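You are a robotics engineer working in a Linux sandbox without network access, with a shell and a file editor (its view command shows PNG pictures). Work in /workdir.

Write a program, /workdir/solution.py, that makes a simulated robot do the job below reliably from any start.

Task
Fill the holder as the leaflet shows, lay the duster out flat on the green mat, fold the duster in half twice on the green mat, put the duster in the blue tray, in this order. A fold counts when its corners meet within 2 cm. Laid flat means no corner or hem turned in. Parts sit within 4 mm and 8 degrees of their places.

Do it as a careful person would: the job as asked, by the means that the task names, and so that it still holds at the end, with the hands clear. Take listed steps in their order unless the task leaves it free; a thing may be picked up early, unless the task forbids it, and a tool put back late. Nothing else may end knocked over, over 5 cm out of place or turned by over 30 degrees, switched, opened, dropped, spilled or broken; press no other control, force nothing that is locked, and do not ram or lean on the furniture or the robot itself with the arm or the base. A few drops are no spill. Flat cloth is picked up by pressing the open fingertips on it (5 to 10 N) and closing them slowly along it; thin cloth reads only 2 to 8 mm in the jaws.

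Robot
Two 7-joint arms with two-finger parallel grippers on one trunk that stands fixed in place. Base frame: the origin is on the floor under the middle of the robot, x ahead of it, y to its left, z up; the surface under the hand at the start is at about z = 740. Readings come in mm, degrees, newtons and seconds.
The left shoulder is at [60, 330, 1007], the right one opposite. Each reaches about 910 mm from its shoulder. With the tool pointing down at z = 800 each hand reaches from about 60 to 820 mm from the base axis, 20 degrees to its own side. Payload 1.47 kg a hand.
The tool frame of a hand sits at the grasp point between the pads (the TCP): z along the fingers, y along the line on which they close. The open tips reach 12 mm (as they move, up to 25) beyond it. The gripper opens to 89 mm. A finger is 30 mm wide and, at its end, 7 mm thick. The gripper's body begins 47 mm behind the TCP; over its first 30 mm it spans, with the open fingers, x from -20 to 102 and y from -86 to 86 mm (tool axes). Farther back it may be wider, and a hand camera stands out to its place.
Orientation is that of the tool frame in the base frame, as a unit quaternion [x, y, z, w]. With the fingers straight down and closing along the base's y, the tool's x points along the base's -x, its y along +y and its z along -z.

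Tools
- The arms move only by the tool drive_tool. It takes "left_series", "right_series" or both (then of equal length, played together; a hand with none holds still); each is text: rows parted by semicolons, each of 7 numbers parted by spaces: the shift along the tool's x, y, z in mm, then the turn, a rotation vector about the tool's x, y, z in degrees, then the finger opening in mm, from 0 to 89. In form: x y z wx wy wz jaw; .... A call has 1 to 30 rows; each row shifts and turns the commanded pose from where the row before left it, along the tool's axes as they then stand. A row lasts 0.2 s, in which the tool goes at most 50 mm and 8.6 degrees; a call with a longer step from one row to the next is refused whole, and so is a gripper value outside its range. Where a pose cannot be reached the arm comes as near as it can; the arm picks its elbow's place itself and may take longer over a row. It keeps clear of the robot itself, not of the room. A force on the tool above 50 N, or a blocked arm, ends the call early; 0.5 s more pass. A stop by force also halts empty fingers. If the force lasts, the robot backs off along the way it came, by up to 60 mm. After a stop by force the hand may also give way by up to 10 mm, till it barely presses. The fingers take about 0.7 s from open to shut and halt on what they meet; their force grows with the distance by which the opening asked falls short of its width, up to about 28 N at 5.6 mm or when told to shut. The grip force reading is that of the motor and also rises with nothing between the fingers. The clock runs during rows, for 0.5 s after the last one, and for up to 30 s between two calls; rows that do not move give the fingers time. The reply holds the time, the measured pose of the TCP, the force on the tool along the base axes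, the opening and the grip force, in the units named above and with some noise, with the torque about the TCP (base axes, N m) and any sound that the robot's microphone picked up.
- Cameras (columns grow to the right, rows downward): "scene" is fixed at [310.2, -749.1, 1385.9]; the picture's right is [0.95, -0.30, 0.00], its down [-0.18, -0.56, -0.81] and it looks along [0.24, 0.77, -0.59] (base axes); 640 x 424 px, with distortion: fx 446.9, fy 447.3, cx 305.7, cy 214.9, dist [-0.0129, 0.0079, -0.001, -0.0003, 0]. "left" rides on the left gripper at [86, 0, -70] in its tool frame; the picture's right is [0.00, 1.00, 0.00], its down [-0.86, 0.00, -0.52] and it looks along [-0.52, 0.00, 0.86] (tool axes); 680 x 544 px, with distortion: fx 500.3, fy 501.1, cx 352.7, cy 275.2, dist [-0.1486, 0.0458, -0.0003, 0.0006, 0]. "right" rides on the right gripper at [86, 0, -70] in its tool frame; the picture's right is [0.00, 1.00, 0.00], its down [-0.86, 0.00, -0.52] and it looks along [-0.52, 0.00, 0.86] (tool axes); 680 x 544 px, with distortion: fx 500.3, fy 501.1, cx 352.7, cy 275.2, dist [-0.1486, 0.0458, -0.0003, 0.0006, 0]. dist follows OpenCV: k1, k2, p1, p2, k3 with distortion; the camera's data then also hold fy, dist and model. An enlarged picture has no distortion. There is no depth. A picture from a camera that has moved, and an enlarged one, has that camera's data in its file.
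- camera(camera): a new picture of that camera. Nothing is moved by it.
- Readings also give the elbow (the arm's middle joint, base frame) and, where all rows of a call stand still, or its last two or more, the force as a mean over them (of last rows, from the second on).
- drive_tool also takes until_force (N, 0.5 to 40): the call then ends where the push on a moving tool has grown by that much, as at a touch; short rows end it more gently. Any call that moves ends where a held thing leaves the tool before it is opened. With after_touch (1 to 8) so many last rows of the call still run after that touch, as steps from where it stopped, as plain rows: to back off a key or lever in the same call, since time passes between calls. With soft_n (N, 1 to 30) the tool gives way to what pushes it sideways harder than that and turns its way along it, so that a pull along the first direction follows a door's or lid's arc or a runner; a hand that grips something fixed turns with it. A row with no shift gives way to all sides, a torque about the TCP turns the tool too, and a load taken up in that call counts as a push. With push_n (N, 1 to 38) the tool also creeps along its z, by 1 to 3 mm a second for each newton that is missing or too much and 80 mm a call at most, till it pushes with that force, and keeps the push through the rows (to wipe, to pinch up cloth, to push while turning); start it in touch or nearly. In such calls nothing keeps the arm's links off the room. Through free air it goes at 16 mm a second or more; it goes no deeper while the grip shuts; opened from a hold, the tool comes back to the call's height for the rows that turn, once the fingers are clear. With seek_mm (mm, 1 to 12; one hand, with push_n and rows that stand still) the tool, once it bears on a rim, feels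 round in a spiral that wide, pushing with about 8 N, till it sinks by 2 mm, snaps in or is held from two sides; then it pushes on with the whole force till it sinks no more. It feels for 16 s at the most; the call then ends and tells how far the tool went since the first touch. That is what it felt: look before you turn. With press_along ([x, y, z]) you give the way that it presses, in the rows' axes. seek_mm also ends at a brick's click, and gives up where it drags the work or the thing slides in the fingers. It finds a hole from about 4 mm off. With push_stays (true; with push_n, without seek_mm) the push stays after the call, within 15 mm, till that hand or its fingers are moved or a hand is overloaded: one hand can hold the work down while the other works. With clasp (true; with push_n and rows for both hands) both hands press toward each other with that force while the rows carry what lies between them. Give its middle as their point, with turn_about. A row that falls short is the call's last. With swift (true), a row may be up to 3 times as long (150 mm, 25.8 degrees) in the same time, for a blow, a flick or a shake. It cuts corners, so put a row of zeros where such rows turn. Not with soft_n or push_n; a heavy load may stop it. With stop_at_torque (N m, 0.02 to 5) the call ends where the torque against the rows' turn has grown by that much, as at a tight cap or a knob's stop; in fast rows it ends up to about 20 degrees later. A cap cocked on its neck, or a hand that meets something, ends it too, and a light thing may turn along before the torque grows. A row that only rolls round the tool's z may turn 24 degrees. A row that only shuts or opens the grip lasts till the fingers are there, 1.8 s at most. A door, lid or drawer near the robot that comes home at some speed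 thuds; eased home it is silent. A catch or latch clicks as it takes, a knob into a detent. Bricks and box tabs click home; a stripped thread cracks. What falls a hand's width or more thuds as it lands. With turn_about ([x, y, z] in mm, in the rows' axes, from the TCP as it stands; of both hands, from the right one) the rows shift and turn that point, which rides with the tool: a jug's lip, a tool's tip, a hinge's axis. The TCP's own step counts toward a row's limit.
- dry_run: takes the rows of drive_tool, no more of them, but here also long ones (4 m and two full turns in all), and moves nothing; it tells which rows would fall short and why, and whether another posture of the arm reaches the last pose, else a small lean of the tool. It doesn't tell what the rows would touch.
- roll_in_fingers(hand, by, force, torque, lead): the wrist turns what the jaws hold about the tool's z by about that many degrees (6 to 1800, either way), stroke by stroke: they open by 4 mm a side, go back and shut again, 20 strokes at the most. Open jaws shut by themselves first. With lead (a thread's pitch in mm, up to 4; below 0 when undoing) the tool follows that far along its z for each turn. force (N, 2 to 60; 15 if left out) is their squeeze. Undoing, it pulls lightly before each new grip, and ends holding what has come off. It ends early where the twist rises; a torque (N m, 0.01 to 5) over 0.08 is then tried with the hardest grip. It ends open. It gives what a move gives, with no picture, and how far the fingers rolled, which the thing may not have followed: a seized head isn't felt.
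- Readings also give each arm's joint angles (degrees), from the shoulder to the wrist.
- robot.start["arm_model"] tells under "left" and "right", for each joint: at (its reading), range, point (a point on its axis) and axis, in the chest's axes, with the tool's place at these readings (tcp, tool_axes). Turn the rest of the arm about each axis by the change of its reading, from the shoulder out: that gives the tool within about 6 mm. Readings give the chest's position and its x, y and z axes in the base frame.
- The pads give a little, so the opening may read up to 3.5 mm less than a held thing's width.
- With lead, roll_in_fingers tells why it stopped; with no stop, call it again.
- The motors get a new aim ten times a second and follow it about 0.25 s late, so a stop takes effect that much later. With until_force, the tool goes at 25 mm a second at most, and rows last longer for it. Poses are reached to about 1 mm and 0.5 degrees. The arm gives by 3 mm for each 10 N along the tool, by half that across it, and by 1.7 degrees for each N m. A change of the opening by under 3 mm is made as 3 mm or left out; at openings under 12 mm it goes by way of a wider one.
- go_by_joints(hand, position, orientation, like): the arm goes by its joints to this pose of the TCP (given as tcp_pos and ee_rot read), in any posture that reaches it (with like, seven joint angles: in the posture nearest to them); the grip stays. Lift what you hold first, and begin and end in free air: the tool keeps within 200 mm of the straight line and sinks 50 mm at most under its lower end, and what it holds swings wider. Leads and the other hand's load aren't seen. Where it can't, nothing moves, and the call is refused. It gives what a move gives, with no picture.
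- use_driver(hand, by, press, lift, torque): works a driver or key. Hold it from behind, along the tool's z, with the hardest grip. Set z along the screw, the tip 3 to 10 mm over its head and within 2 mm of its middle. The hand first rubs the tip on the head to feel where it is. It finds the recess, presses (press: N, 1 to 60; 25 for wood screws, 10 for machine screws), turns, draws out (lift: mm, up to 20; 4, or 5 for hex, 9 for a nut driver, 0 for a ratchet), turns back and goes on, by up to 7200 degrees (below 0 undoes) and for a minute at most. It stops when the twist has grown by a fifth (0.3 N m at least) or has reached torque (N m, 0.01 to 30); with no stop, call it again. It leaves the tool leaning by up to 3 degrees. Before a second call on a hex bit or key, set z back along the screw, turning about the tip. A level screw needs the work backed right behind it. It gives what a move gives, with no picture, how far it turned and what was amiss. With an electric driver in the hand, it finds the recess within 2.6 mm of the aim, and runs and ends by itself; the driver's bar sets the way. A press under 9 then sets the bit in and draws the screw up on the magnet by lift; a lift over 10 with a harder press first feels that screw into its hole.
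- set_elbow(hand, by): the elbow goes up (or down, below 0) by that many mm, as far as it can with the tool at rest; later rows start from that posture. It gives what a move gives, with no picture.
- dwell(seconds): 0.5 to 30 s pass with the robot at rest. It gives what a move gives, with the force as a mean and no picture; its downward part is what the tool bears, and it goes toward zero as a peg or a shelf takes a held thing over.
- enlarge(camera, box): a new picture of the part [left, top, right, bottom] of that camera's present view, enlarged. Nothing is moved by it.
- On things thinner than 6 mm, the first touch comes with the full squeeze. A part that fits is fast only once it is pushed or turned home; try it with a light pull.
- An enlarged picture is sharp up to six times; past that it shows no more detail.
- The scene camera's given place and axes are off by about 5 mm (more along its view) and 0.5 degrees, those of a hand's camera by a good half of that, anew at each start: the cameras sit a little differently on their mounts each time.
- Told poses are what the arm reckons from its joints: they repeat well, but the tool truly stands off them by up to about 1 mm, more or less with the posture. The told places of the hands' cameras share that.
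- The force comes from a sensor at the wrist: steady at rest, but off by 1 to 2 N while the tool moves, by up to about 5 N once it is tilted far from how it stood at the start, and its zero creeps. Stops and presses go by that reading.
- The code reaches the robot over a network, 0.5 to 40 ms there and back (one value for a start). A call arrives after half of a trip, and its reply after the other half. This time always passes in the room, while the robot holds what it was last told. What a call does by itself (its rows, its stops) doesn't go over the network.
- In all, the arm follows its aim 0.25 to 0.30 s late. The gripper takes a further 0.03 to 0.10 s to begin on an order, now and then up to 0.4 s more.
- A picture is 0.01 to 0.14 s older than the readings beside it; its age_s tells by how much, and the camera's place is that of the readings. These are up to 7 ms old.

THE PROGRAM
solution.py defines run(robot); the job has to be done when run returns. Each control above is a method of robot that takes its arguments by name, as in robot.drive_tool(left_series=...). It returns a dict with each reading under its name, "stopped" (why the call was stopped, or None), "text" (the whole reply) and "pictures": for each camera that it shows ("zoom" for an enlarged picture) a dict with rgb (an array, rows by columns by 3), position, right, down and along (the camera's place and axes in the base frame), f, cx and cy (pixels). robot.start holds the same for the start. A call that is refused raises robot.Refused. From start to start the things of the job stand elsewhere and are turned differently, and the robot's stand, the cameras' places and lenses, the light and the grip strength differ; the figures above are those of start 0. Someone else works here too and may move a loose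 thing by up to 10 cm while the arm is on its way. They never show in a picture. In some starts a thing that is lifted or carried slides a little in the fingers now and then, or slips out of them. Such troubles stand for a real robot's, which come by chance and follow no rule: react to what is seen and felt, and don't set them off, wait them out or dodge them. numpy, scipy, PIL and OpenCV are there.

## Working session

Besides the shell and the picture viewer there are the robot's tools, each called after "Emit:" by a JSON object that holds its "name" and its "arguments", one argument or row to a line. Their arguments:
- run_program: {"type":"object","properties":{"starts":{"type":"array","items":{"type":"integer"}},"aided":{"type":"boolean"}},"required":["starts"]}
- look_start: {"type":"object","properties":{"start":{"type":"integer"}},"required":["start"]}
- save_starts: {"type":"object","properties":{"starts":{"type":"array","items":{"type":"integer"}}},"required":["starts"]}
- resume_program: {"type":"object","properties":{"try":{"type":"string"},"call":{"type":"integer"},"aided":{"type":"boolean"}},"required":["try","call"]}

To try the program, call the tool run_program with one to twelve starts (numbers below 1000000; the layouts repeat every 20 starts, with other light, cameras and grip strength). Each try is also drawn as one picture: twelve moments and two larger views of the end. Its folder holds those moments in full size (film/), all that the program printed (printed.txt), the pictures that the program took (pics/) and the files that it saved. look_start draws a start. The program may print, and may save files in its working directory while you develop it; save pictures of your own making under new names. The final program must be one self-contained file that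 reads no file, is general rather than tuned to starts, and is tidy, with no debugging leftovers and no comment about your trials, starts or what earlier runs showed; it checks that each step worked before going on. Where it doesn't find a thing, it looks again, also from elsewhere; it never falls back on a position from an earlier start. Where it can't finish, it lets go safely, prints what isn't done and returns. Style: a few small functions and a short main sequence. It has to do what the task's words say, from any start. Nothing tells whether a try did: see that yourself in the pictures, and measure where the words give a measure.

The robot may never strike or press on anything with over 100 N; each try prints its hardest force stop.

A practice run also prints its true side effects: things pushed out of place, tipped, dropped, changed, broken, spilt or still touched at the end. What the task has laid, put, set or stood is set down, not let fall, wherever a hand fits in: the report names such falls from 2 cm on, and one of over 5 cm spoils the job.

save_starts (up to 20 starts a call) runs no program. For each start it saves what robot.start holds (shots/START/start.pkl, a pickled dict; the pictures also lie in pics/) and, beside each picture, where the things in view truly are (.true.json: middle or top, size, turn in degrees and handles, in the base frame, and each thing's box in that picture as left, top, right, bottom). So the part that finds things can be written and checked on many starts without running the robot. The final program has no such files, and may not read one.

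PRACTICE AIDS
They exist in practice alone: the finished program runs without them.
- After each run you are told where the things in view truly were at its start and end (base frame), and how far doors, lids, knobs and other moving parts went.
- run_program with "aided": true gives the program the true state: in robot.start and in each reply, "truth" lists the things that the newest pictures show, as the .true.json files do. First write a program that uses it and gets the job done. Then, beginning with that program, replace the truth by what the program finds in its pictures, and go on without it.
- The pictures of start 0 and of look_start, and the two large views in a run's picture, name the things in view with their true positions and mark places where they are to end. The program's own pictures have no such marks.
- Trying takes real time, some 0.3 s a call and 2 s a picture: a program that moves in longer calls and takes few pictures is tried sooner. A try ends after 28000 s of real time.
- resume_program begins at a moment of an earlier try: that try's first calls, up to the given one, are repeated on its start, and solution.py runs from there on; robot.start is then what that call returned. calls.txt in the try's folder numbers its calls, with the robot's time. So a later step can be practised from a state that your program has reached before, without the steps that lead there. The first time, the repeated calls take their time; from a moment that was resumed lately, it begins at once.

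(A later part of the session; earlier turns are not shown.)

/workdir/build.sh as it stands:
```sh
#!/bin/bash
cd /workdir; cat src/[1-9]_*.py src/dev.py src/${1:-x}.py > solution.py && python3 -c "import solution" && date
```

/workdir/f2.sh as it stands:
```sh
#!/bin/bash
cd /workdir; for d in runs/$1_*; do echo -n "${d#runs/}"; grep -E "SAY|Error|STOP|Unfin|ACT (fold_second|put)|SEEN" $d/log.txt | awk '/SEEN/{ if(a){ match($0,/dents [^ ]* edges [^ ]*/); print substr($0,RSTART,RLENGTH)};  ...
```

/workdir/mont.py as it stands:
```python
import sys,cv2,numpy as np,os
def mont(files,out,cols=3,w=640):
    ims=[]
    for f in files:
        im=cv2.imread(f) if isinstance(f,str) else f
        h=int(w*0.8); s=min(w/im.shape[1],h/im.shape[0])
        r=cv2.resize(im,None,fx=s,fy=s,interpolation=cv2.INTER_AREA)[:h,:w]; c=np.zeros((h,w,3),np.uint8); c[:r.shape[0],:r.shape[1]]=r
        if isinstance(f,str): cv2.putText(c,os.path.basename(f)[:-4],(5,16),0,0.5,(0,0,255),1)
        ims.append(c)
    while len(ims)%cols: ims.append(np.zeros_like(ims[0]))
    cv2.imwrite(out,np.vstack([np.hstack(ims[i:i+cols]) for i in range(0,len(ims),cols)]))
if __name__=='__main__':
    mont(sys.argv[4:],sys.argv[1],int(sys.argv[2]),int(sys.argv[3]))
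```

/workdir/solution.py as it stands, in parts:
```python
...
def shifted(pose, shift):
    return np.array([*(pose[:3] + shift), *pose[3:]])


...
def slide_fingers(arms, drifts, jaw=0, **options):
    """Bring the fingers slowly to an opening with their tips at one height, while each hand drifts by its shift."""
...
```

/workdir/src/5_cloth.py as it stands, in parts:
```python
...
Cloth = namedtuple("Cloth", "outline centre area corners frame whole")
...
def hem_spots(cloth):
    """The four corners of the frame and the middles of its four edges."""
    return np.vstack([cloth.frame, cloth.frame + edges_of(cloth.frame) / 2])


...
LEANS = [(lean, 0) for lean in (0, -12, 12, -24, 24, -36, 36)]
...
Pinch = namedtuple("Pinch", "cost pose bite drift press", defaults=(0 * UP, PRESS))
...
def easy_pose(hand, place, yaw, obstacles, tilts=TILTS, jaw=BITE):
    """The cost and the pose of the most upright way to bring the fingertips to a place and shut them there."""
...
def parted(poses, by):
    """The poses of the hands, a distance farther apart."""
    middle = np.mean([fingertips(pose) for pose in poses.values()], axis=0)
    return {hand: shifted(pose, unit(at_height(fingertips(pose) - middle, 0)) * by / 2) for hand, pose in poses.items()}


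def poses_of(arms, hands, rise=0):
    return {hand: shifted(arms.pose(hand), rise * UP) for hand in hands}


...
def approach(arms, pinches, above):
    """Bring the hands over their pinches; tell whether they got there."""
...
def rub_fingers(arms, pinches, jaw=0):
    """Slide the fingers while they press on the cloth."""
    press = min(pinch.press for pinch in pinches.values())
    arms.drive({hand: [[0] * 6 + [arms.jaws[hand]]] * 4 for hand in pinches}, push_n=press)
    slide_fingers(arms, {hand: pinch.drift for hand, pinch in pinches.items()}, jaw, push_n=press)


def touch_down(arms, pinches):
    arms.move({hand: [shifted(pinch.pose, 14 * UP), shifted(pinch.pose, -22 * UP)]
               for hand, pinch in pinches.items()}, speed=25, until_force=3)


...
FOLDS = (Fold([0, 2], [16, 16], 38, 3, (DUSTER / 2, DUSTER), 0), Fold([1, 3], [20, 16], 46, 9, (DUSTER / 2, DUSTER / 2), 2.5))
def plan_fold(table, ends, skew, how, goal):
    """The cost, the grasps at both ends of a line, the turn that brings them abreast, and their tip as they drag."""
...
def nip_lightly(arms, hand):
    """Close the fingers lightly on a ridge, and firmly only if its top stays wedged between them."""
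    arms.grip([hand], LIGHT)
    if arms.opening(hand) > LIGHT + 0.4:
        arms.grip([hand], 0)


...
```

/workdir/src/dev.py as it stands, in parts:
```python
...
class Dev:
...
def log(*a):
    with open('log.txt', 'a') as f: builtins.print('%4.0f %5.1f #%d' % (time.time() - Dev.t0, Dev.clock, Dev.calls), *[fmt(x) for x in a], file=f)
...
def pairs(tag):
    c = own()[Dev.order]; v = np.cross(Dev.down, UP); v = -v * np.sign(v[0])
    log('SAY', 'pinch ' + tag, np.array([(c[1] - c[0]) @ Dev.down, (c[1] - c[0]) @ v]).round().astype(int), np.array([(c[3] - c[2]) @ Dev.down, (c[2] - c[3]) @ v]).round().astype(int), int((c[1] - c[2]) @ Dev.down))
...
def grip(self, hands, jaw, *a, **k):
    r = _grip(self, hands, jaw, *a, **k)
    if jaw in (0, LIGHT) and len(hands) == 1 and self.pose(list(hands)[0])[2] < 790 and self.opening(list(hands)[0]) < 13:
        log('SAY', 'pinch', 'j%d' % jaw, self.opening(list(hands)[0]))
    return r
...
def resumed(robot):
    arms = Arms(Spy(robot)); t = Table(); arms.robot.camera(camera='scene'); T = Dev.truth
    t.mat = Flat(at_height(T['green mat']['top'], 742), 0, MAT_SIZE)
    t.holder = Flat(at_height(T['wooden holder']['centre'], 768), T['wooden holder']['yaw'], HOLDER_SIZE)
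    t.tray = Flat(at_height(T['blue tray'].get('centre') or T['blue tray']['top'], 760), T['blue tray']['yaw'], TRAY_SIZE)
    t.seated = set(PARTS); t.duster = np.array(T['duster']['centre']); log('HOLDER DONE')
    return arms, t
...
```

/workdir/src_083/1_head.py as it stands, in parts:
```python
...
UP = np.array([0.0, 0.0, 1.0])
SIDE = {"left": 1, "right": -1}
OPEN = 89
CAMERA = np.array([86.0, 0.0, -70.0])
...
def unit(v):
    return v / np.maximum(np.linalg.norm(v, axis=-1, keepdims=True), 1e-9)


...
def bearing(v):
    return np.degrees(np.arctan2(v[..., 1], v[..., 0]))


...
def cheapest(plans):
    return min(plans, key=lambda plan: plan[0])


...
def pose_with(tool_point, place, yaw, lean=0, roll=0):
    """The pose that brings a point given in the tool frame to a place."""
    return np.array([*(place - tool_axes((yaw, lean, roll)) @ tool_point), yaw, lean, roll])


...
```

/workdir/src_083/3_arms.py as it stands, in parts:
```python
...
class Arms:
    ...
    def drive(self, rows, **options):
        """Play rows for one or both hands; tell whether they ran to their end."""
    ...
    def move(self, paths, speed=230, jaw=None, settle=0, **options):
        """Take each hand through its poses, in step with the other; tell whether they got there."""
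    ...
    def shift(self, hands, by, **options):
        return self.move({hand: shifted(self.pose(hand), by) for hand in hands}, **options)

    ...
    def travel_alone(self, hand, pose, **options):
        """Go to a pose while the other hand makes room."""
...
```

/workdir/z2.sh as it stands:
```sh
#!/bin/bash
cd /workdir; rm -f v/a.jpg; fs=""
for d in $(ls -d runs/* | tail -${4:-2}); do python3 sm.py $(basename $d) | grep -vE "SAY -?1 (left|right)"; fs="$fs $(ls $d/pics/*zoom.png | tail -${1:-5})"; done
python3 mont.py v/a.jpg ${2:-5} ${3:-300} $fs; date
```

Emit:
{"name": "resume_program", "arguments": {
  "try": "085_start210",
  "call": 176,
  "aided": true
}}

```text
start 210: the program ran to its end; ended at 452 s after 52 calls; force stops 0; side effects: none; picture: runs/086_start210/film.png
truly, at the start (base frame, mm): wooden holder middle [657.0, 242.0, 755.0], turned 91.0 degrees; spray bottle middle [544.0, 30.0, 799.0], turned -5.0 degrees; glue stick middle [601.0, -8.0, 786.0], turned -28.0 degrees; grease pot middle [539.0, -52.0, 766.0], turned 179.0 degrees; oil bottle middle [701.0, -60.0, 791.0], turned 166.0 degrees; nozzle tube middle [586.0, 90.0, 774.0], turned -108.0 degrees; duster middle [490.0, 299.0, 756.0], its own corners [[583.0, 331.0, 741.0], [539.0, 268.0, 769.0], [398.0, 242.0, 741.0], [433.0, 376.0, 742.0]], 26% lying open; green mat top [547.0, 52.0, 742.0], turned -90.0 degrees; blue tray top [521.0, -259.0, 744.0], turned -94.0 degrees; blue tray middle [521.0, -259.0, 751.0], turned -94.0 degrees
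truly, at the end (base frame, mm): wooden holder middle [683.0, 242.0, 755.0], turned 91.0 degrees; spray bottle middle [686.0, 152.0, 809.0], turned 16.0 degrees; glue stick middle [684.0, 197.0, 795.0], turned -88.0 degrees; grease pot middle [682.0, 246.0, 775.0], turned 169.0 degrees; oil bottle middle [683.0, 300.0, 799.0], turned -94.0 degrees; nozzle tube middle [682.0, 339.0, 781.0], turned -157.0 degrees; duster middle [470.0, -3.0, 746.0], its own corners [[378.0, -53.0, 743.0], [407.0, -70.0, 743.0], [411.0, -58.0, 759.0], [405.0, -60.0, 746.0]], 29% lying open; green mat top [547.0, 52.0, 742.0], turned -90.0 degrees; blue tray top [521.0, -259.0, 744.0], turned -94.0 degrees
```

```bash
cd /workdir; ./f2.sh 086; cat zs.sh; ./zs.sh 7 4 480 1
```

```text
086_start210k0.2 s [3,-2] [2,5] 277 j7 4.80 j0 8.50 j7 5.20 grip [21,-11] [3,5] 234 hang [-13,-5] [1,-18] -5 tip [-15,-7] [1,-16] -4 edge [-17,-2] [1,-17] -6 drag [-18,29] [-1,6] -8 up [-17,29] [-2,6] -8 end [-17,29] [-2,6] -7 u [-30,0,-27,-33] v [-2,-14,-11,-14] z [0,0,3,16] gap 33/37 top 20 
#!/bin/bash
cd /workdir; ./z2.sh ${1:-8} ${2:-4} ${3:-380} ${4:-1} | cut -c1-700; grep -E "guard|Error|STOP" $(ls -d runs/* | tail -1)/log.txt | cut -c1-220
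== 086_start210 pokes 0 seats 0 ups 0 stops 0 notes 0; end 1050s
49 Pk0.2 Ps [3,-2] [2,5] 277 Pj7 4.80 Pj0 8.50 Pj7 5.20 Pgrip [21,-11] [3,5] 234 Phang [-13,-5] [1,-18] -5 Ptip [-15,-7] [1,-16] -4 Pedge [-17,-2] [1,-17] -6 Pdrag [-18,29] [-1,6] -8 Pup [-17,29] [-2,6] -8 (4.0 5.2) 9730 Pend [-17,29] [-2,6] -7 !SAY STACK u [-30,0,-27,-33] v [-2,-14,-11,-14] z [0,0,3,16] gap 33/37 top 20
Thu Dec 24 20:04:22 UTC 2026
```

View /workdir/v/a.jpg

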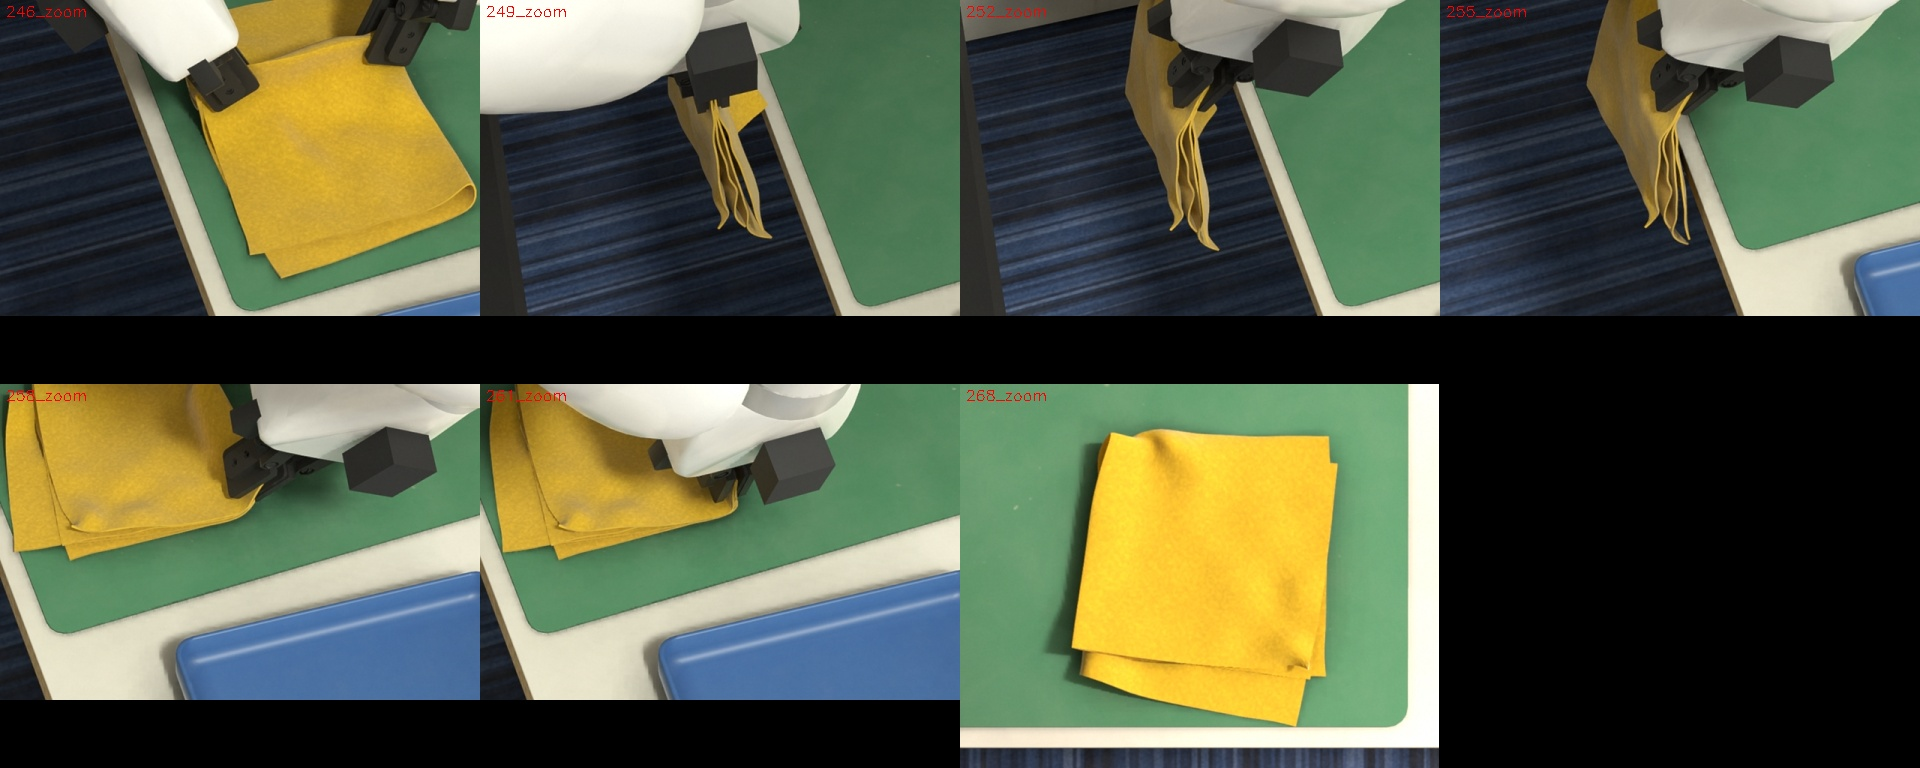

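```bash
cd /workdir && cat z2.sh; ls runs/086_start210/pics | grep png | tr '\n' ' '; sed -E 's/ q \[[^]]*\]//' runs/086_start210/log.txt | cut -c1-130 | sed -n 10,50p; for r in 076 077 078 079 080 081 082 084; do ./f2.sh $r | cut -c1-300; done
```

```text
#!/bin/bash
cd /workdir; rm -f v/a.jpg; fs=""
for d in $(ls -d runs/* | tail -${4:-2}); do python3 sm.py $(basename $d) | grep -vE "SAY -?1 (left|right)"; fs="$fs $(ls $d/pics/*zoom.png | tail -${1:-5})"; done
python3 mont.py v/a.jpg ${2:-5} ${3:-300} $fs; date
213_zoom.png 215_scene.png 219_left.png 221_left.png 223_left.png 245_scene.png 246_zoom.png 247_scene.png 249_zoom.png 250_scene.png 252_zoom.png 253_scene.png 255_zoom.png 256_scene.png 258_zoom.png 259_scene.png 261_zoom.png 262_scene.png 267_right.png 268_zoom.png  797 374.3 #9   mv l [463.6,-9.9,1086.2,89.9,-30.8,0.1] F [0.5,0.2,0.4] w 88.50
 797 374.3 #9   mv r [430.0,-399.7,1060.1,179.9,-14.9,-0.3] F [0.5,0.3,0.8] w 88.80
 799 374.3 #10 EXACT [[532.8,162.8],[395.4,162.2],[399.7,-114.1],[535.6,-112.2]] [[401,-115,744],[399,-112,747],[401,160,754],[396
 799 374.3 #10 SAY pinch k0.2
 799 374.3 #10 SAY pinch s [3,-2] [2,5] 277
 803 379.1 #11   mv l [483.8,24.3,800.1,-179.3,0.1,-0.0] F [0.5,-1.0,0.9] w 69.50
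 803 379.1 #11   mv r [430.0,-399.7,1060.1,179.9,-15.1,-0.3] F [0.2,0.2,0.9] w 88.80
 803 379.1 #11 approach {left:(2.42 [484.2,24.8,770.3,180.5,0.0,0.0] 70 [0.0,0.0,0.0] 6.50)} 30 -> True
 810 381.6 #12   mv l [484.4,25.0,764.0,-179.4,-0.1,0.0] F [0.1,-0.1,1.6] w 69.50 until_force
 810 381.6 #12   mv touch
 815 382.9 #13   mv l [484.4,24.8,763.5,-179.4,-0.2,0.0] F [0.1,0.6,6.3] w 70.00 push_n
 833 387.9 #14   mv l [485.1,25.7,770.3,-179.5,-0.3,0.2] F [0.7,1.4,5.3] w 14.80 push_n
 836 388.6 #15   mv l [483.6,25.5,773.7,-179.5,-0.1,0.3] F [0.5,-0.4,0.1] w 14.00
 840 389.7 #16   mv l [483.6,25.5,773.8,-179.5,-0.1,0.3] F [0.4,-0.4,0.2] w 4.80
 840 389.7 #16 SAY pinch j7 4.80
 845 391.0 #17   mv l [483.6,25.5,773.8,-179.5,-0.1,0.3] F [0.4,-0.6,0.1] w 23.50
 848 392.2 #18   mv l [484.3,25.3,818.9,-179.5,-0.2,0.3] F [0.4,-0.1,0.3] w 23.50
 852 395.5 #19   mv l [528.2,132.9,900.3,-179.1,24.0,-0.6] F [0.3,-0.3,0.2] w 45.50
 852 395.5 #19   mv r [407.7,-87.8,899.2,-179.0,-23.8,0.1] F [0.4,0.2,1.0] w 45.50
 854 397.8 #20   mv l [528.1,27.2,819.6,-179.2,24.1,-0.1] F [0.0,-0.2,0.5] w 45.50
 854 397.8 #20   mv r [408.5,25.1,820.7,-179.5,-24.2,0.2] F [0.7,0.3,0.9] w 45.50
 854 397.8 #20 approach {right:(45.31 [407.7,24.1,774.3,-179.3,-24.0,0.0] 46 [0.0,0.0,0.0] 6.50) left:(45.31 [528.1,25.3,774.3,-17
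 861 400.7 #21   mv l [528.0,24.9,771.7,-179.3,24.1,-0.2] F [-0.1,-0.1,1.3] w 45.50 until_force
 861 400.7 #21   mv r [407.7,24.5,772.3,-179.4,-23.8,0.0] F [0.9,0.4,2.9] w 45.50 until_force
 861 400.7 #21   mv touch
 869 402.1 #22   mv l [527.6,25.1,771.6,-179.2,24.0,-0.1] F [0.7,-0.1,3.9] w 46.00 push_n
 869 402.1 #22   mv r [407.8,24.6,772.1,-179.4,-23.9,0.0] F [0.5,-0.2,4.3] w 45.50 push_n
 873 402.8 #23   mv l [526.9,25.2,775.8,-179.2,24.2,-0.1] F [0.2,-0.1,0.3] w 45.50
 873 402.8 #23   mv r [407.7,24.4,776.0,-179.4,-23.9,0.0] F [0.5,-0.1,0.9] w 45.50
 902 413.9 #24   mv l [526.9,25.2,775.8,-179.2,24.2,-0.1] F [0.1,-0.1,0.3] w 13.20
 917 419.6 #25   mv l [526.9,25.2,775.8,-179.2,24.2,-0.1] F [0.1,-0.2,0.6] w 8.50
 917 419.6 #25 SAY pinch j0 8.50
 939 426.2 #26   mv r [407.8,24.2,777.1,-178.9,-23.9,-0.0] F [0.4,0.1,0.8] w 13.50
 945 427.3 #27   mv r [407.8,24.2,777.1,-178.9,-23.9,-0.0] F [0.5,0.1,0.9] w 5.20
 945 427.3 #27 SAY pinch j7 5.20
 950 428.2 #28   mv l [525.2,25.0,793.6,-179.2,24.2,-0.1] F [0.2,-0.3,0.0] w 8.00
 950 428.2 #28   mv r [408.6,23.6,794.4,-178.9,-23.8,-0.0] F [0.4,0.2,0.8] w 5.20
 953 428.2 #31 SAY pinch grip [21,-11] [3,5] 234
 972 432.2 #32   mv l [310.0,56.4,925.5,-90.2,24.6,0.3] F [0.2,-0.4,0.1] w 4.80
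 972 432.2 #32   mv r [310.0,-60.3,926.6,-89.9,-24.2,0.2] F [0.6,0.2,0.3] w 5.20
 974 432.2 #34 SAY pinch hang [-13,-5] [1,-18] -5
076_start178   STOP  9 (right hand): the held thing left the tool    Dev.t0 > 300: raise Unfinished('dev time')    
077_start160k5.0 
078_start160k2.5 
079_start160k-3.5 
080_start160k2.5 
(5 70 12 14) k-0.7 s [9,9] [-6,0] 275 pre 11.50 r [9,7] [-6,0] 234 r 4.00 l 5.70 g [11,4] [-1,-3] 231 d[5,8,4,1] e[140,236,141,218] 
081_start160k2.4 
(5 70 12 14) k-0.9 s [11,6] [-6,-1] 275 pre 10.50 r [12,3] [-6,-1] 233 r 4.00 l 10.50 l 8.40 g [12,-1] [-1,-4] 233 d[2,38,21,4] e[178,160,161,133] 
082_start160k2.5 
(5 70 20 9 ((0 0))) k-0.7 s [9,9] [-5,-2] 275 pre 4.80 n [14,9] [-5,-2] 236 r [13,2] [-6,-2] 236 r 3.60 l 6.10 g [15,0] [-2,-4] 219 d[4,5,6,4] e[146,147,145,139]    is not defined. Did you mean: 'corners_of'? 
084_start183k-0.1 k0.5 s [1,1] [3,6] 276 j7 6.10 j0 5.80 j7 6.40 d[4,2,6,5] e[140,141,145,139] u [-10,-1,-2,-11] v [-1,-4,-3,-8] z [4,5,7,17] gap 11/16 top 18 
  PUT d[2,4,5,7] e[138,143,138,143] in -1 [1,-19] u [-8,-1,-3,-13] v [1,-2,-2,-9] z [10,11,13,24] gap 14/19 top 25 
```

```bash
cd /workdir && cp src/p.py src/p_stage.py && cat > src/p.py <<'E'
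def ST(arms, tag, at=None):
    snap(arms, np.array([440, 20, 755]), 85); pairs(tag)
def snap(arms, centre, half=200, _s=snap):
    arms.robot.camera(camera='scene'); _s(arms, centre, half)
def side_view(arms, hand, hems):
    arms.travel_alone(hand, pose_with(CAMERA, hems + [-130, 0, 110], 0, 20), jaw=OPEN, settle=1); arms.robot.enlarge(camera=hand, box=[100, 60, 600, 400])
def raise_ridge(arms, table, hems, crease):
    place, obstacles, bite = crease + 50 * unit(hems - crease), table.obstacles(), 70
    cost, pose, hand = cheapest((*easy_pose(hand, place, bearing(crease - hems) + flip, obstacles, LEANS, bite), hand)
                                for hand, flip in product(SIDE, (0, 180)))
    pinches = {hand: Pinch(cost, pose, bite)}
    if cost < 120 and approach(arms, pinches, 30):
        touch_down(arms, pinches)
        rub_fingers(arms, pinches, 16); ST(arms, 'rub')
        arms.shift([hand], 6 * UP, speed=80)
        nip_lightly(arms, hand); ST(arms, 'nip')
        arms.grip([hand], 24)
        arms.shift([hand], 45 * UP, speed=80); ST(arms, 'free')
def take_ridge(arms, pinches):
    hems, crease = pinches
    touch_down(arms, pinches)
    arms.drive({hand: [[0] * 6 + [arms.jaws[hand]]] * 4 for hand in pinches}, push_n=4)
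    arms.shift(pinches, 6 * UP); ST(arms, 'down')
    arms.grip([crease], 14, steps=3)
    arms.grip([crease], 0); ST(arms, 'crease')
    arms.grip([hems], 14, steps=3)
    nip_lightly(arms, hems); ST(arms, 'hems')
    arms.move(parted(poses_of(arms, SIDE, 18), -3), speed=60); ST(arms, 'lift')
def run(robot):
    try:
        arms, table = resumed(robot); how = FOLDS[1]
        Dev.inner = np.array([1, 0, 0, 1], bool)
        fr = np.array([[532.8,162.8,746],[395.4,162.2,746],[399.7,-114.1,746],[535.6,-112.2,746]]); cloth = Cloth(None, None, None, None, fr, True)
        ends = hem_spots(cloth)[4:][how.edges]; line = ends[0] - ends[1]
        cost, grasps, turn, tip = plan_fold(table, ends + np.outer(np.multiply(how.insets, [-1, 1]), unit(line)), 0.2, how, np.array([515, 0, 755]))
        pinches = {hand: Pinch(cost, pose, how.bite) for hand, pose in grasps.items()}
        raise_ridge(arms, table, *ends)
        approach(arms, pinches, 45); take_ridge(arms, pinches)
    except Exception:
        import traceback; log(traceback.format_exc()[-500:])
    log('DONE')
E
./build.sh p
```

```text
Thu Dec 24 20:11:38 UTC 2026
```

Emit:
{"name": "resume_program", "arguments": {
  "try": "085_start210",
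  "call": 176,
  "aided": true
}}

```text
start 210: the program ran to its end; ended at 394 s after 35 calls; force stops 0; side effects: duster is still touched; picture: runs/087_start210/film.png
truly, at the start (base frame, mm): wooden holder middle [657.0, 242.0, 755.0], turned 91.0 degrees; spray bottle middle [544.0, 30.0, 799.0], turned -5.0 degrees; glue stick middle [601.0, -8.0, 786.0], turned -28.0 degrees; grease pot middle [539.0, -52.0, 766.0], turned 179.0 degrees; oil bottle middle [701.0, -60.0, 791.0], turned 166.0 degrees; nozzle tube middle [586.0, 90.0, 774.0], turned -108.0 degrees; duster middle [490.0, 299.0, 756.0], its own corners [[583.0, 331.0, 741.0], [539.0, 268.0, 769.0], [398.0, 242.0, 741.0], [433.0, 376.0, 742.0]], 26% lying open; green mat top [547.0, 52.0, 742.0], turned -90.0 degrees; blue tray top [521.0, -259.0, 744.0], turned -94.0 degrees; blue tray middle [521.0, -259.0, 751.0], turned -94.0 degrees
truly, at the end (base frame, mm): wooden holder middle [683.0, 242.0, 755.0], turned 91.0 degrees; spray bottle middle [686.0, 152.0, 809.0], turned 16.0 degrees; glue stick middle [684.0, 197.0, 795.0], turned -88.0 degrees; grease pot middle [682.0, 246.0, 775.0], turned 169.0 degrees; oil bottle middle [683.0, 300.0, 799.0], turned -94.0 degrees; nozzle tube middle [682.0, 339.0, 781.0], turned -157.0 degrees; duster middle [467.0, 19.0, 752.0], its own corners [[416.0, -103.0, 745.0], [404.0, -85.0, 746.0], [411.0, 126.0, 754.0], [405.0, 129.0, 743.0]], 40% lying open; green mat top [547.0, 52.0, 742.0], turned -90.0 degrees; blue tray top [521.0, -259.0, 744.0], turned -94.0 degrees; blue tray middle [521.0, -259.0, 751.0], turned -94.0 degrees; leaflet middle [947.0, 80.0, 873.0], turned -92.0 degrees
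```

```bash
cd /workdir && ./zs.sh 7 4 480 1
```

```text
== 087_start210 pokes 0 seats 0 ups 0 stops 0 notes 0; end 116s
Pk0.2 Ps [3,-2] [2,5] 277 Prub [11,-3] [2,5] 241 Pj7 4.80 Pnip [12,-5] [2,6] 244 Pfree [12,-5] [1,6] 245 Pdown [12,-6] [2,6] 246 Pj0 6.00 Pcrease [13,-6] [3,6] 247 Pj7 5.20 Phems [15,-10] [3,5] 239 Plift [18,-12] [3,6] 232
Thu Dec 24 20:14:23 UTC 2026
```

View /workdir/v/a.jpg

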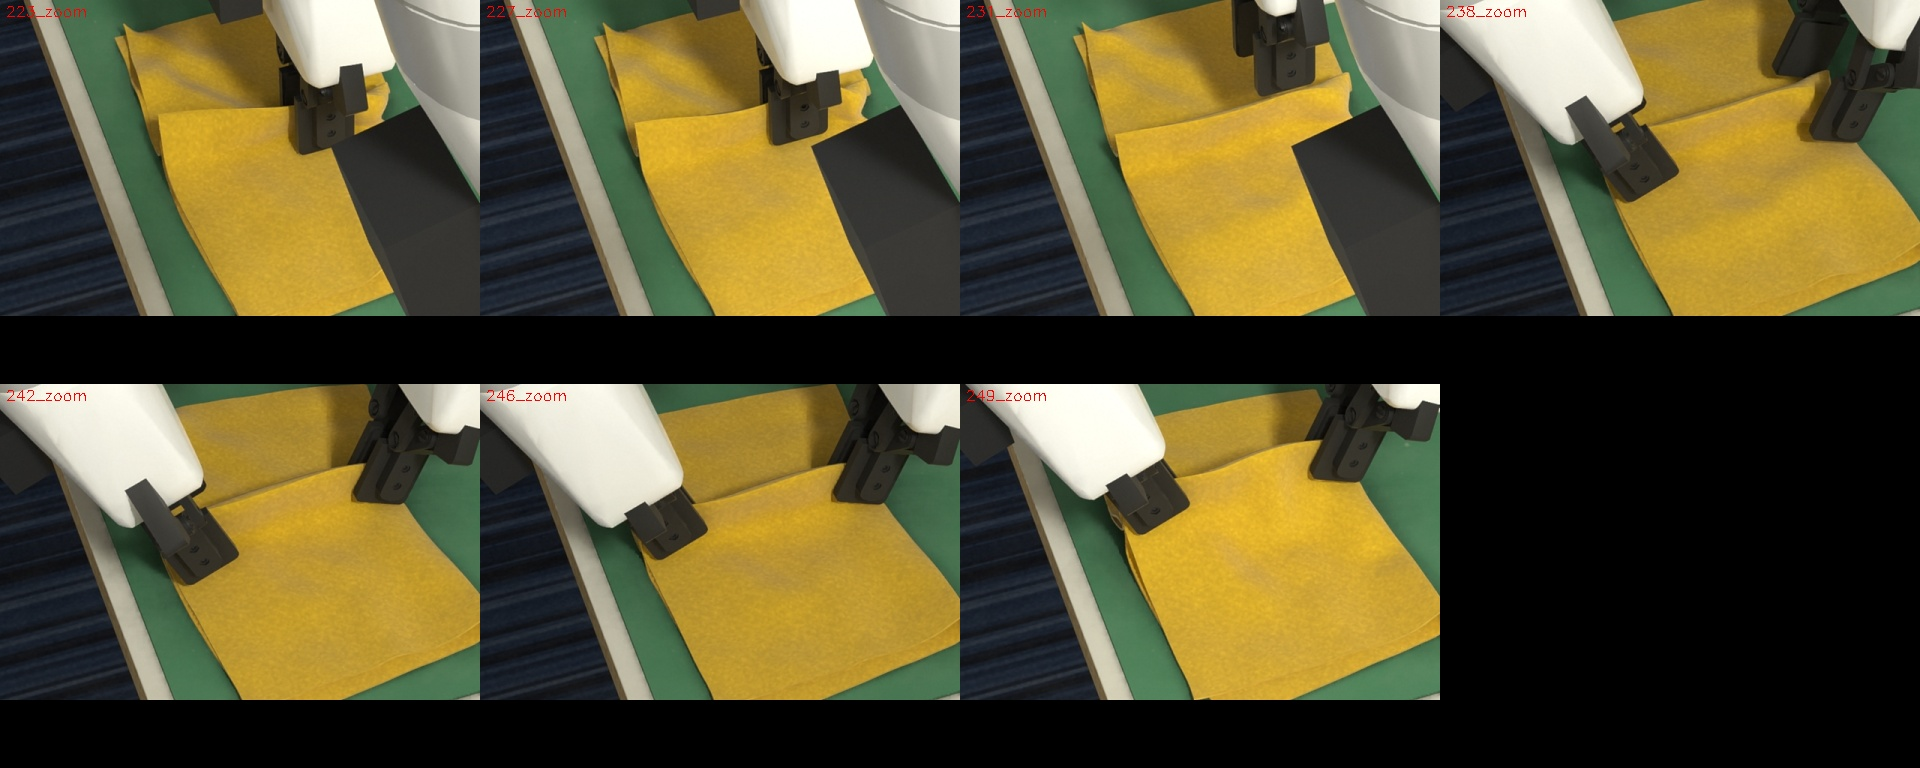

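```bash
cd /workdir && cat > src/p.py <<'E'
def ST(arms, tag, pic=False):
    arms.robot.camera(camera='scene'); pairs(tag)
    if pic: snap(arms, np.array([440, 20, 755]), 85)
def raise_ridge(arms, table, hems, crease):
    place, obstacles, bite = crease + T['d'] * unit(hems - crease), table.obstacles(), T['bite']
    cost, pose, hand = cheapest((*easy_pose(hand, place, bearing(crease - hems) + flip, obstacles, LEANS, bite), hand)
                                for hand, flip in product(SIDE, (0, 180)))
    pinches = {hand: Pinch(cost, pose, bite, press=T['press'])}
    if cost < 120 and approach(arms, pinches, 30):
        touch_down(arms, pinches)
        rub_fingers(arms, pinches, T['to']); ST(arms, 'rub')
        arms.shift([hand], 6 * UP, speed=80)
        nip_lightly(arms, hand)
        if T['up']:
            arms.move({hand: [shifted(arms.pose(hand), T['up'] * UP), shifted(arms.pose(hand), T['up'] * UP * T['back'])]}, speed=60)
        arms.grip([hand], 24)
        arms.shift([hand], 50 * UP, speed=80); ST(arms, 'free', True)
def take_ridge(arms, pinches):
    hems, crease = pinches
    touch_down(arms, pinches)
    arms.drive({hand: [[0] * 6 + [arms.jaws[hand]]] * 4 for hand in pinches}, push_n=4)
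    arms.shift(pinches, T['lift'] * UP)
    slide_fingers(arms, {crease: 0 * UP}, 14)
    arms.grip([crease], 0)
    slide_fingers(arms, {hems: 0 * UP}, 14)
    nip_lightly(arms, hems); ST(arms, 'hems')
    arms.move(parted(poses_of(arms, SIDE, 18), -3), speed=60); ST(arms, 'lift')
    arms.shift(SIDE, 25 * UP, speed=80); ST(arms, 'high', True)
def run(robot):
    try:
        arms, table = resumed(robot); how = FOLDS[1]; log('SAY', 'pinch', str(list(T.values())).replace(' ', ''))
        Dev.inner = np.array([1, 0, 0, 1], bool)
        fr = np.array([[532.8,162.8,746],[395.4,162.2,746],[399.7,-114.1,746],[535.6,-112.2,746]]); cloth = Cloth(None, None, None, None, fr, True)
        ends = hem_spots(cloth)[4:][how.edges]; line = ends[0] - ends[1]
        cost, grasps, turn, tip = plan_fold(table, ends + np.outer(np.multiply(how.insets, [-1, 1]), unit(line)), 0.2, how, np.array([515, 0, 755]))
        pinches = {hand: Pinch(cost, pose, how.bite) for hand, pose in grasps.items()}
        raise_ridge(arms, table, *ends)
        approach(arms, pinches, 50); take_ridge(arms, pinches)
    except Exception:
        import traceback; log(traceback.format_exc()[-500:])
    log('DONE')
T = dict(d=50, bite=70, press=6.5, to=16, up=0, back=1, lift=6)
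E
cat > t.sh <<'E'
#!/bin/bash
cd /workdir; ./build.sh p; echo "T.update($1)" >> solution.py
E
chmod +x t.sh; ./t.sh "bite=86"
```

```text
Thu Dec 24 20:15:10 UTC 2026
```

Emit:
{"name": "resume_program", "arguments": {
  "try": "085_start210",
  "call": 176,
  "aided": true
}}

```text
start 210: the program ran to its end; ended at 416 s after 30 calls; force stops 0; side effects: duster is still touched; picture: runs/088_start210/film.png
truly, at the start (base frame, mm): wooden holder middle [657.0, 242.0, 755.0], turned 91.0 degrees; spray bottle middle [544.0, 30.0, 799.0], turned -5.0 degrees; glue stick middle [601.0, -8.0, 786.0], turned -28.0 degrees; grease pot middle [539.0, -52.0, 766.0], turned 179.0 degrees; oil bottle middle [701.0, -60.0, 791.0], turned 166.0 degrees; nozzle tube middle [586.0, 90.0, 774.0], turned -108.0 degrees; duster middle [490.0, 299.0, 756.0], its own corners [[583.0, 331.0, 741.0], [539.0, 268.0, 769.0], [398.0, 242.0, 741.0], [433.0, 376.0, 742.0]], 26% lying open; green mat top [547.0, 52.0, 742.0], turned -90.0 degrees; blue tray top [521.0, -259.0, 744.0], turned -94.0 degrees; blue tray middle [521.0, -259.0, 751.0], turned -94.0 degrees
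truly, at the end (base frame, mm): wooden holder middle [683.0, 242.0, 755.0], turned 91.0 degrees; spray bottle middle [686.0, 152.0, 809.0], turned 16.0 degrees; glue stick middle [684.0, 197.0, 795.0], turned -88.0 degrees; grease pot middle [682.0, 246.0, 775.0], turned 169.0 degrees; oil bottle middle [683.0, 300.0, 799.0], turned -94.0 degrees; nozzle tube middle [682.0, 339.0, 781.0], turned -157.0 degrees; duster middle [463.0, 23.0, 767.0], its own corners [[413.0, -73.0, 745.0], [402.0, -57.0, 746.0], [400.0, 99.0, 755.0], [394.0, 103.0, 743.0]], 31% lying open; green mat top [547.0, 52.0, 742.0], turned -90.0 degrees; blue tray top [521.0, -259.0, 744.0], turned -94.0 degrees; blue tray middle [521.0, -259.0, 751.0], turned -94.0 degrees; leaflet middle [947.0, 80.0, 873.0], turned -92.0 degrees
```

```bash
cd /workdir && ./t.sh "press=2.5"
```

```text
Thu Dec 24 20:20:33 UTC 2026
```

Emit:
{"name": "resume_program", "arguments": {
  "try": "085_start210",
  "call": 176,
  "aided": true
}}

```text
start 210: the program ran to its end; ended at 429 s after 29 calls; force stops 0; side effects: duster is still touched; picture: runs/089_start210/film.png
truly, at the start (base frame, mm): wooden holder middle [657.0, 242.0, 755.0], turned 91.0 degrees; spray bottle middle [544.0, 30.0, 799.0], turned -5.0 degrees; glue stick middle [601.0, -8.0, 786.0], turned -28.0 degrees; grease pot middle [539.0, -52.0, 766.0], turned 179.0 degrees; oil bottle middle [701.0, -60.0, 791.0], turned 166.0 degrees; nozzle tube middle [586.0, 90.0, 774.0], turned -108.0 degrees; duster middle [490.0, 299.0, 756.0], its own corners [[583.0, 331.0, 741.0], [539.0, 268.0, 769.0], [398.0, 242.0, 741.0], [433.0, 376.0, 742.0]], 26% lying open; green mat top [547.0, 52.0, 742.0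], turned -90.0 degrees; blue tray top [521.0, -259.0, 744.0], turned -94.0 degrees; blue tray middle [521.0, -259.0, 751.0], turned -94.0 degrees
truly, at the end (base frame, mm): wooden holder middle [683.0, 242.0, 755.0], turned 91.0 degrees; spray bottle middle [686.0, 152.0, 809.0], turned 16.0 degrees; glue stick middle [684.0, 197.0, 795.0], turned -88.0 degrees; grease pot middle [682.0, 246.0, 775.0], turned 169.0 degrees; oil bottle middle [683.0, 300.0, 799.0], turned -94.0 degrees; nozzle tube middle [682.0, 339.0, 781.0], turned -157.0 degrees; duster middle [463.0, 16.0, 765.0], its own corners [[403.0, -86.0, 747.0], [388.0, -56.0, 746.0], [403.0, 99.0, 755.0], [399.0, 104.0, 743.0]], 35% lying open; green mat top [547.0, 52.0, 742.0], turned -90.0 degrees; blue tray top [521.0, -259.0, 744.0], turned -94.0 degrees; blue tray middle [521.0, -259.0, 751.0], turned -94.0 degrees; leaflet middle [947.0, 80.0, 873.0], turned -92.0 degrees
```

```bash
cd /workdir && ./t.sh "d=34"
```

```text
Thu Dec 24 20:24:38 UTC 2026
```

Emit:
{"name": "resume_program", "arguments": {
  "try": "085_start210",
  "call": 176,
  "aided": true
}}

```text
start 210: the program ran to its end; ended at 406 s after 29 calls; force stops 0; side effects: duster is still touched; picture: runs/090_start210/film.png
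truly, at the start (base frame, mm): wooden holder middle [657.0, 242.0, 755.0], turned 91.0 degrees; spray bottle middle [544.0, 30.0, 799.0], turned -5.0 degrees; glue stick middle [601.0, -8.0, 786.0], turned -28.0 degrees; grease pot middle [539.0, -52.0, 766.0], turned 179.0 degrees; oil bottle middle [701.0, -60.0, 791.0], turned 166.0 degrees; nozzle tube middle [586.0, 90.0, 774.0], turned -108.0 degrees; duster middle [490.0, 299.0, 756.0], its own corners [[583.0, 331.0, 741.0], [539.0, 268.0, 769.0], [398.0, 242.0, 741.0], [433.0, 376.0, 742.0]], 26% lying open; green mat top [547.0, 52.0, 742.0], turned -90.0 degrees; blue tray top [521.0, -259.0, 744.0], turned -94.0 degrees; blue tray middle [521.0, -259.0, 751.0], turned -94.0 degrees
truly, at the end (base frame, mm): wooden holder middle [683.0, 242.0, 755.0], turned 91.0 degrees; spray bottle middle [686.0, 152.0, 809.0], turned 16.0 degrees; glue stick middle [684.0, 197.0, 795.0], turned -88.0 degrees; grease pot middle [682.0, 246.0, 775.0], turned 169.0 degrees; oil bottle middle [683.0, 300.0, 799.0], turned -94.0 degrees; nozzle tube middle [682.0, 339.0, 781.0], turned -157.0 degrees; duster middle [466.0, 22.0, 762.0], its own corners [[421.0, -92.0, 746.0], [407.0, -74.0, 746.0], [404.0, 113.0, 755.0], [399.0, 116.0, 743.0]], 37% lying open; green mat top [547.0, 52.0, 742.0], turned -90.0 degrees; blue tray top [521.0, -259.0, 744.0], turned -94.0 degrees; blue tray middle [521.0, -259.0, 751.0], turned -94.0 degrees; leaflet middle [947.0, 80.0, 873.0], turned -92.0 degrees
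```

```bash
cd /workdir && ./zs.sh 2 6 320 3
```

```text
== 088_start210 pokes 0 seats 0 ups 0 stops 0 notes 0; end 271s
P[50,86,6.5,16,0,1,6] Pk0.2 Ps [3,-2] [2,5] 277 Prub [7,-2] [2,5] 223 Pj7 6.50 Pfree [10,-5] [3,6] 226 Pj0 4.50 Pj7 8.80 Pj0 8.50 Phems [16,-11] [4,5] 217 Plift [15,-10] [4,5] 206 Phigh [16,-11] [4,6] 176
== 089_start210 pokes 0 seats 0 ups 0 stops 0 notes 0; end 206s
P[50,70,2.5,16,0,1,6] Pk0.2 Ps [3,-2] [2,5] 277 Prub [11,-3] [2,5] 248 Pj7 5.50 Pfree [12,-4] [2,6] 245 Pj0 4.50 Pj7 6.50 Phems [28,-15] [6,4] 229 Plift [30,-15] [6,3] 218 Phigh [30,-15] [5,4] 190
== 090_start210 pokes 0 seats 0 ups 0 stops 0 notes 0; end 129s
P[34,70,6.5,16,0,1,6] Pk0.2 Ps [3,-2] [2,5] 277 Prub [8,-2] [3,6] 256 Pj7 6.00 Pfree [7,-3] [2,6] 258 Pj0 4.50 Pj7 4.50 Phems [18,-13] [4,4] 243 Plift [18,-14] [4,5] 235 Phigh [18,-14] [3,5] 208
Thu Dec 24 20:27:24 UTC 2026
```

```bash
cd /workdir && sed -E 's/ q \[[^]]*\]//' runs/088_start210/log.txt | cut -c1-100 | grep -v SAY | awk '{print $1,$2,$3,$4,$5,$(NF-1),$NF}' | tr '\n' ';'; echo; grep -c . src/r_trail.py; head -30 src/r_trail.py | cut -c1-170
```

```text
3 356.5 #2 HOLDER DONE HOLDER DONE;6 359.1 #3 mv l w 85.50;6 359.1 #3 mv r w 88.80;6 359.1 #3 approach {left:(2.42 -> Tr;12 361.8 #4 mv l 86.00 until_force;12 361.8 #4 mv touch mv touch;17 363.1 #5 mv l 86.80 push_n;44 369.0 #6 mv l 15.20 push_n;50 369.8 #8 mv l w 14.50;60 371.5 #9 mv l w 6.50;65 372.6 #10 mv l w 24.50;68 373.9 #11 mv l w 24.50;75 377.3 #15 mv l w 46.50;75 377.3 #15 mv r w 46.00;78 379.9 #16 mv l w 46.50;78 379.9 #16 mv r w 46.00;78 379.9 #16 approach {right:(45.27 6.50) lef;86 383.0 #17 mv l 46.50 until_force;86 383.0 #17 mv r 46.00 until_force;86 383.0 #17 mv touch mv touch;93 384.4 #18 mv l 46.50 push_n;93 384.4 #18 mv r 46.00 push_n;97 385.1 #19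 mv l w 46.50;97 385.1 #19 mv r w 46.00;119 389.2 #20 mv l w 14.00;125 390.3 #21 mv l w 4.50;213 407.1 #22 mv r w 15.50;221 408.3 #23 mv r w 8.80;255 414.0 #24 mv r w 8.50;262 414.9 #26 mv l w 4.50;262 414.9 #26 mv r w 7.50;269 415.9 #28 mv l w 4.50;269 415.9 #28 mv r w 7.50;271 415.9 #30 DONE  #30 DONE;
64
P = dict(depth=24, lean=24, H=130)
def cs(arms, tag, at=None, half=70):
    c = np.mean([fingertips(arms.pose(h)) for h in SIDE], axis=0) if at is None else at
    snap(arms, c - min(half * 0.6, c[2] - 760) * UP, half)
    log('SAY', tag, c.round().astype(int), (np.array(Dev.truth['duster']['own_corners']) - c).round().astype(int), [arms.opening(h) for h in SIDE], int(length(span(arms))
def leaned(pose, toward, angle):
    rotation = Rotation.from_rotvec(np.cross(UP, toward) * angle, degrees=True).as_matrix()
    return tip_pose(at_height(fingertips(pose), CLOTH_Z), *pose_of(UP, rotation @ tool_axes(pose))[3:])
def plan_turn(table, cloth, near, goal):
    far, obstacles = other(near), table.obstacles()
    tips = dict(zip((near, far), cloth.frame[[2, 3] if near == 'left' else [1, 0]]))
    line = unit(tips['left'] - tips['right']); along = np.cross(line, UP)
    turn = wrap(-bearing(along))
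    pinches, holds = {}, {}
    for hand in tips:
        inward = unit(along - SIDE[hand] * line)
        pinches[hand] = Pinch(0, tip_pose(tips[hand] + (P['depth'] - 15) * inward, bearing(inward) + 180, 0, 0), 2 * P['depth'] + 12)
        holds[hand] = leaned(pinches[hand].pose, SIDE[hand] * line, P['lean'])
    aside = leaned(pinches[far].pose, SIDE[far] * line, 40)
    poses = {near: [pinches[near].pose, holds[near]], far: [pinches[far].pose, aside]}
    ends = carried(holds, goal, turn)
    cost = sum(max(strain(h, p) + crowding(p, w, obstacles) for p, w in zip(poses[h] + [ends[h]], (60, 0, 30))) + turn_cost(h, [holds[h], ends[h]]) for h in SIDE)
    log('SAY', near, cost, clearance(aside, 0, gripper_points(pinches[near].pose, 60)), clearance(holds['left'], 30, gripper_points(holds['right'], 30)))
    return cost, pinches, aside, holds, turn
def turn_under(arms, table, cloth):
    place = np.array([table.mat.centre[0] - 78, laying_place(table, DUSTER / 2)[1], CLOTH_Z])
    goal = place - [DUSTER / 4 - 6, 0, 0]
    cost, pinches, aside, holds, turn = cheapest(plan_turn(table, cloth, near, goal) for near in SIDE)
    near, far = pinches
    if not approach(arms, {far: pinches[far]}, 30): return
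```

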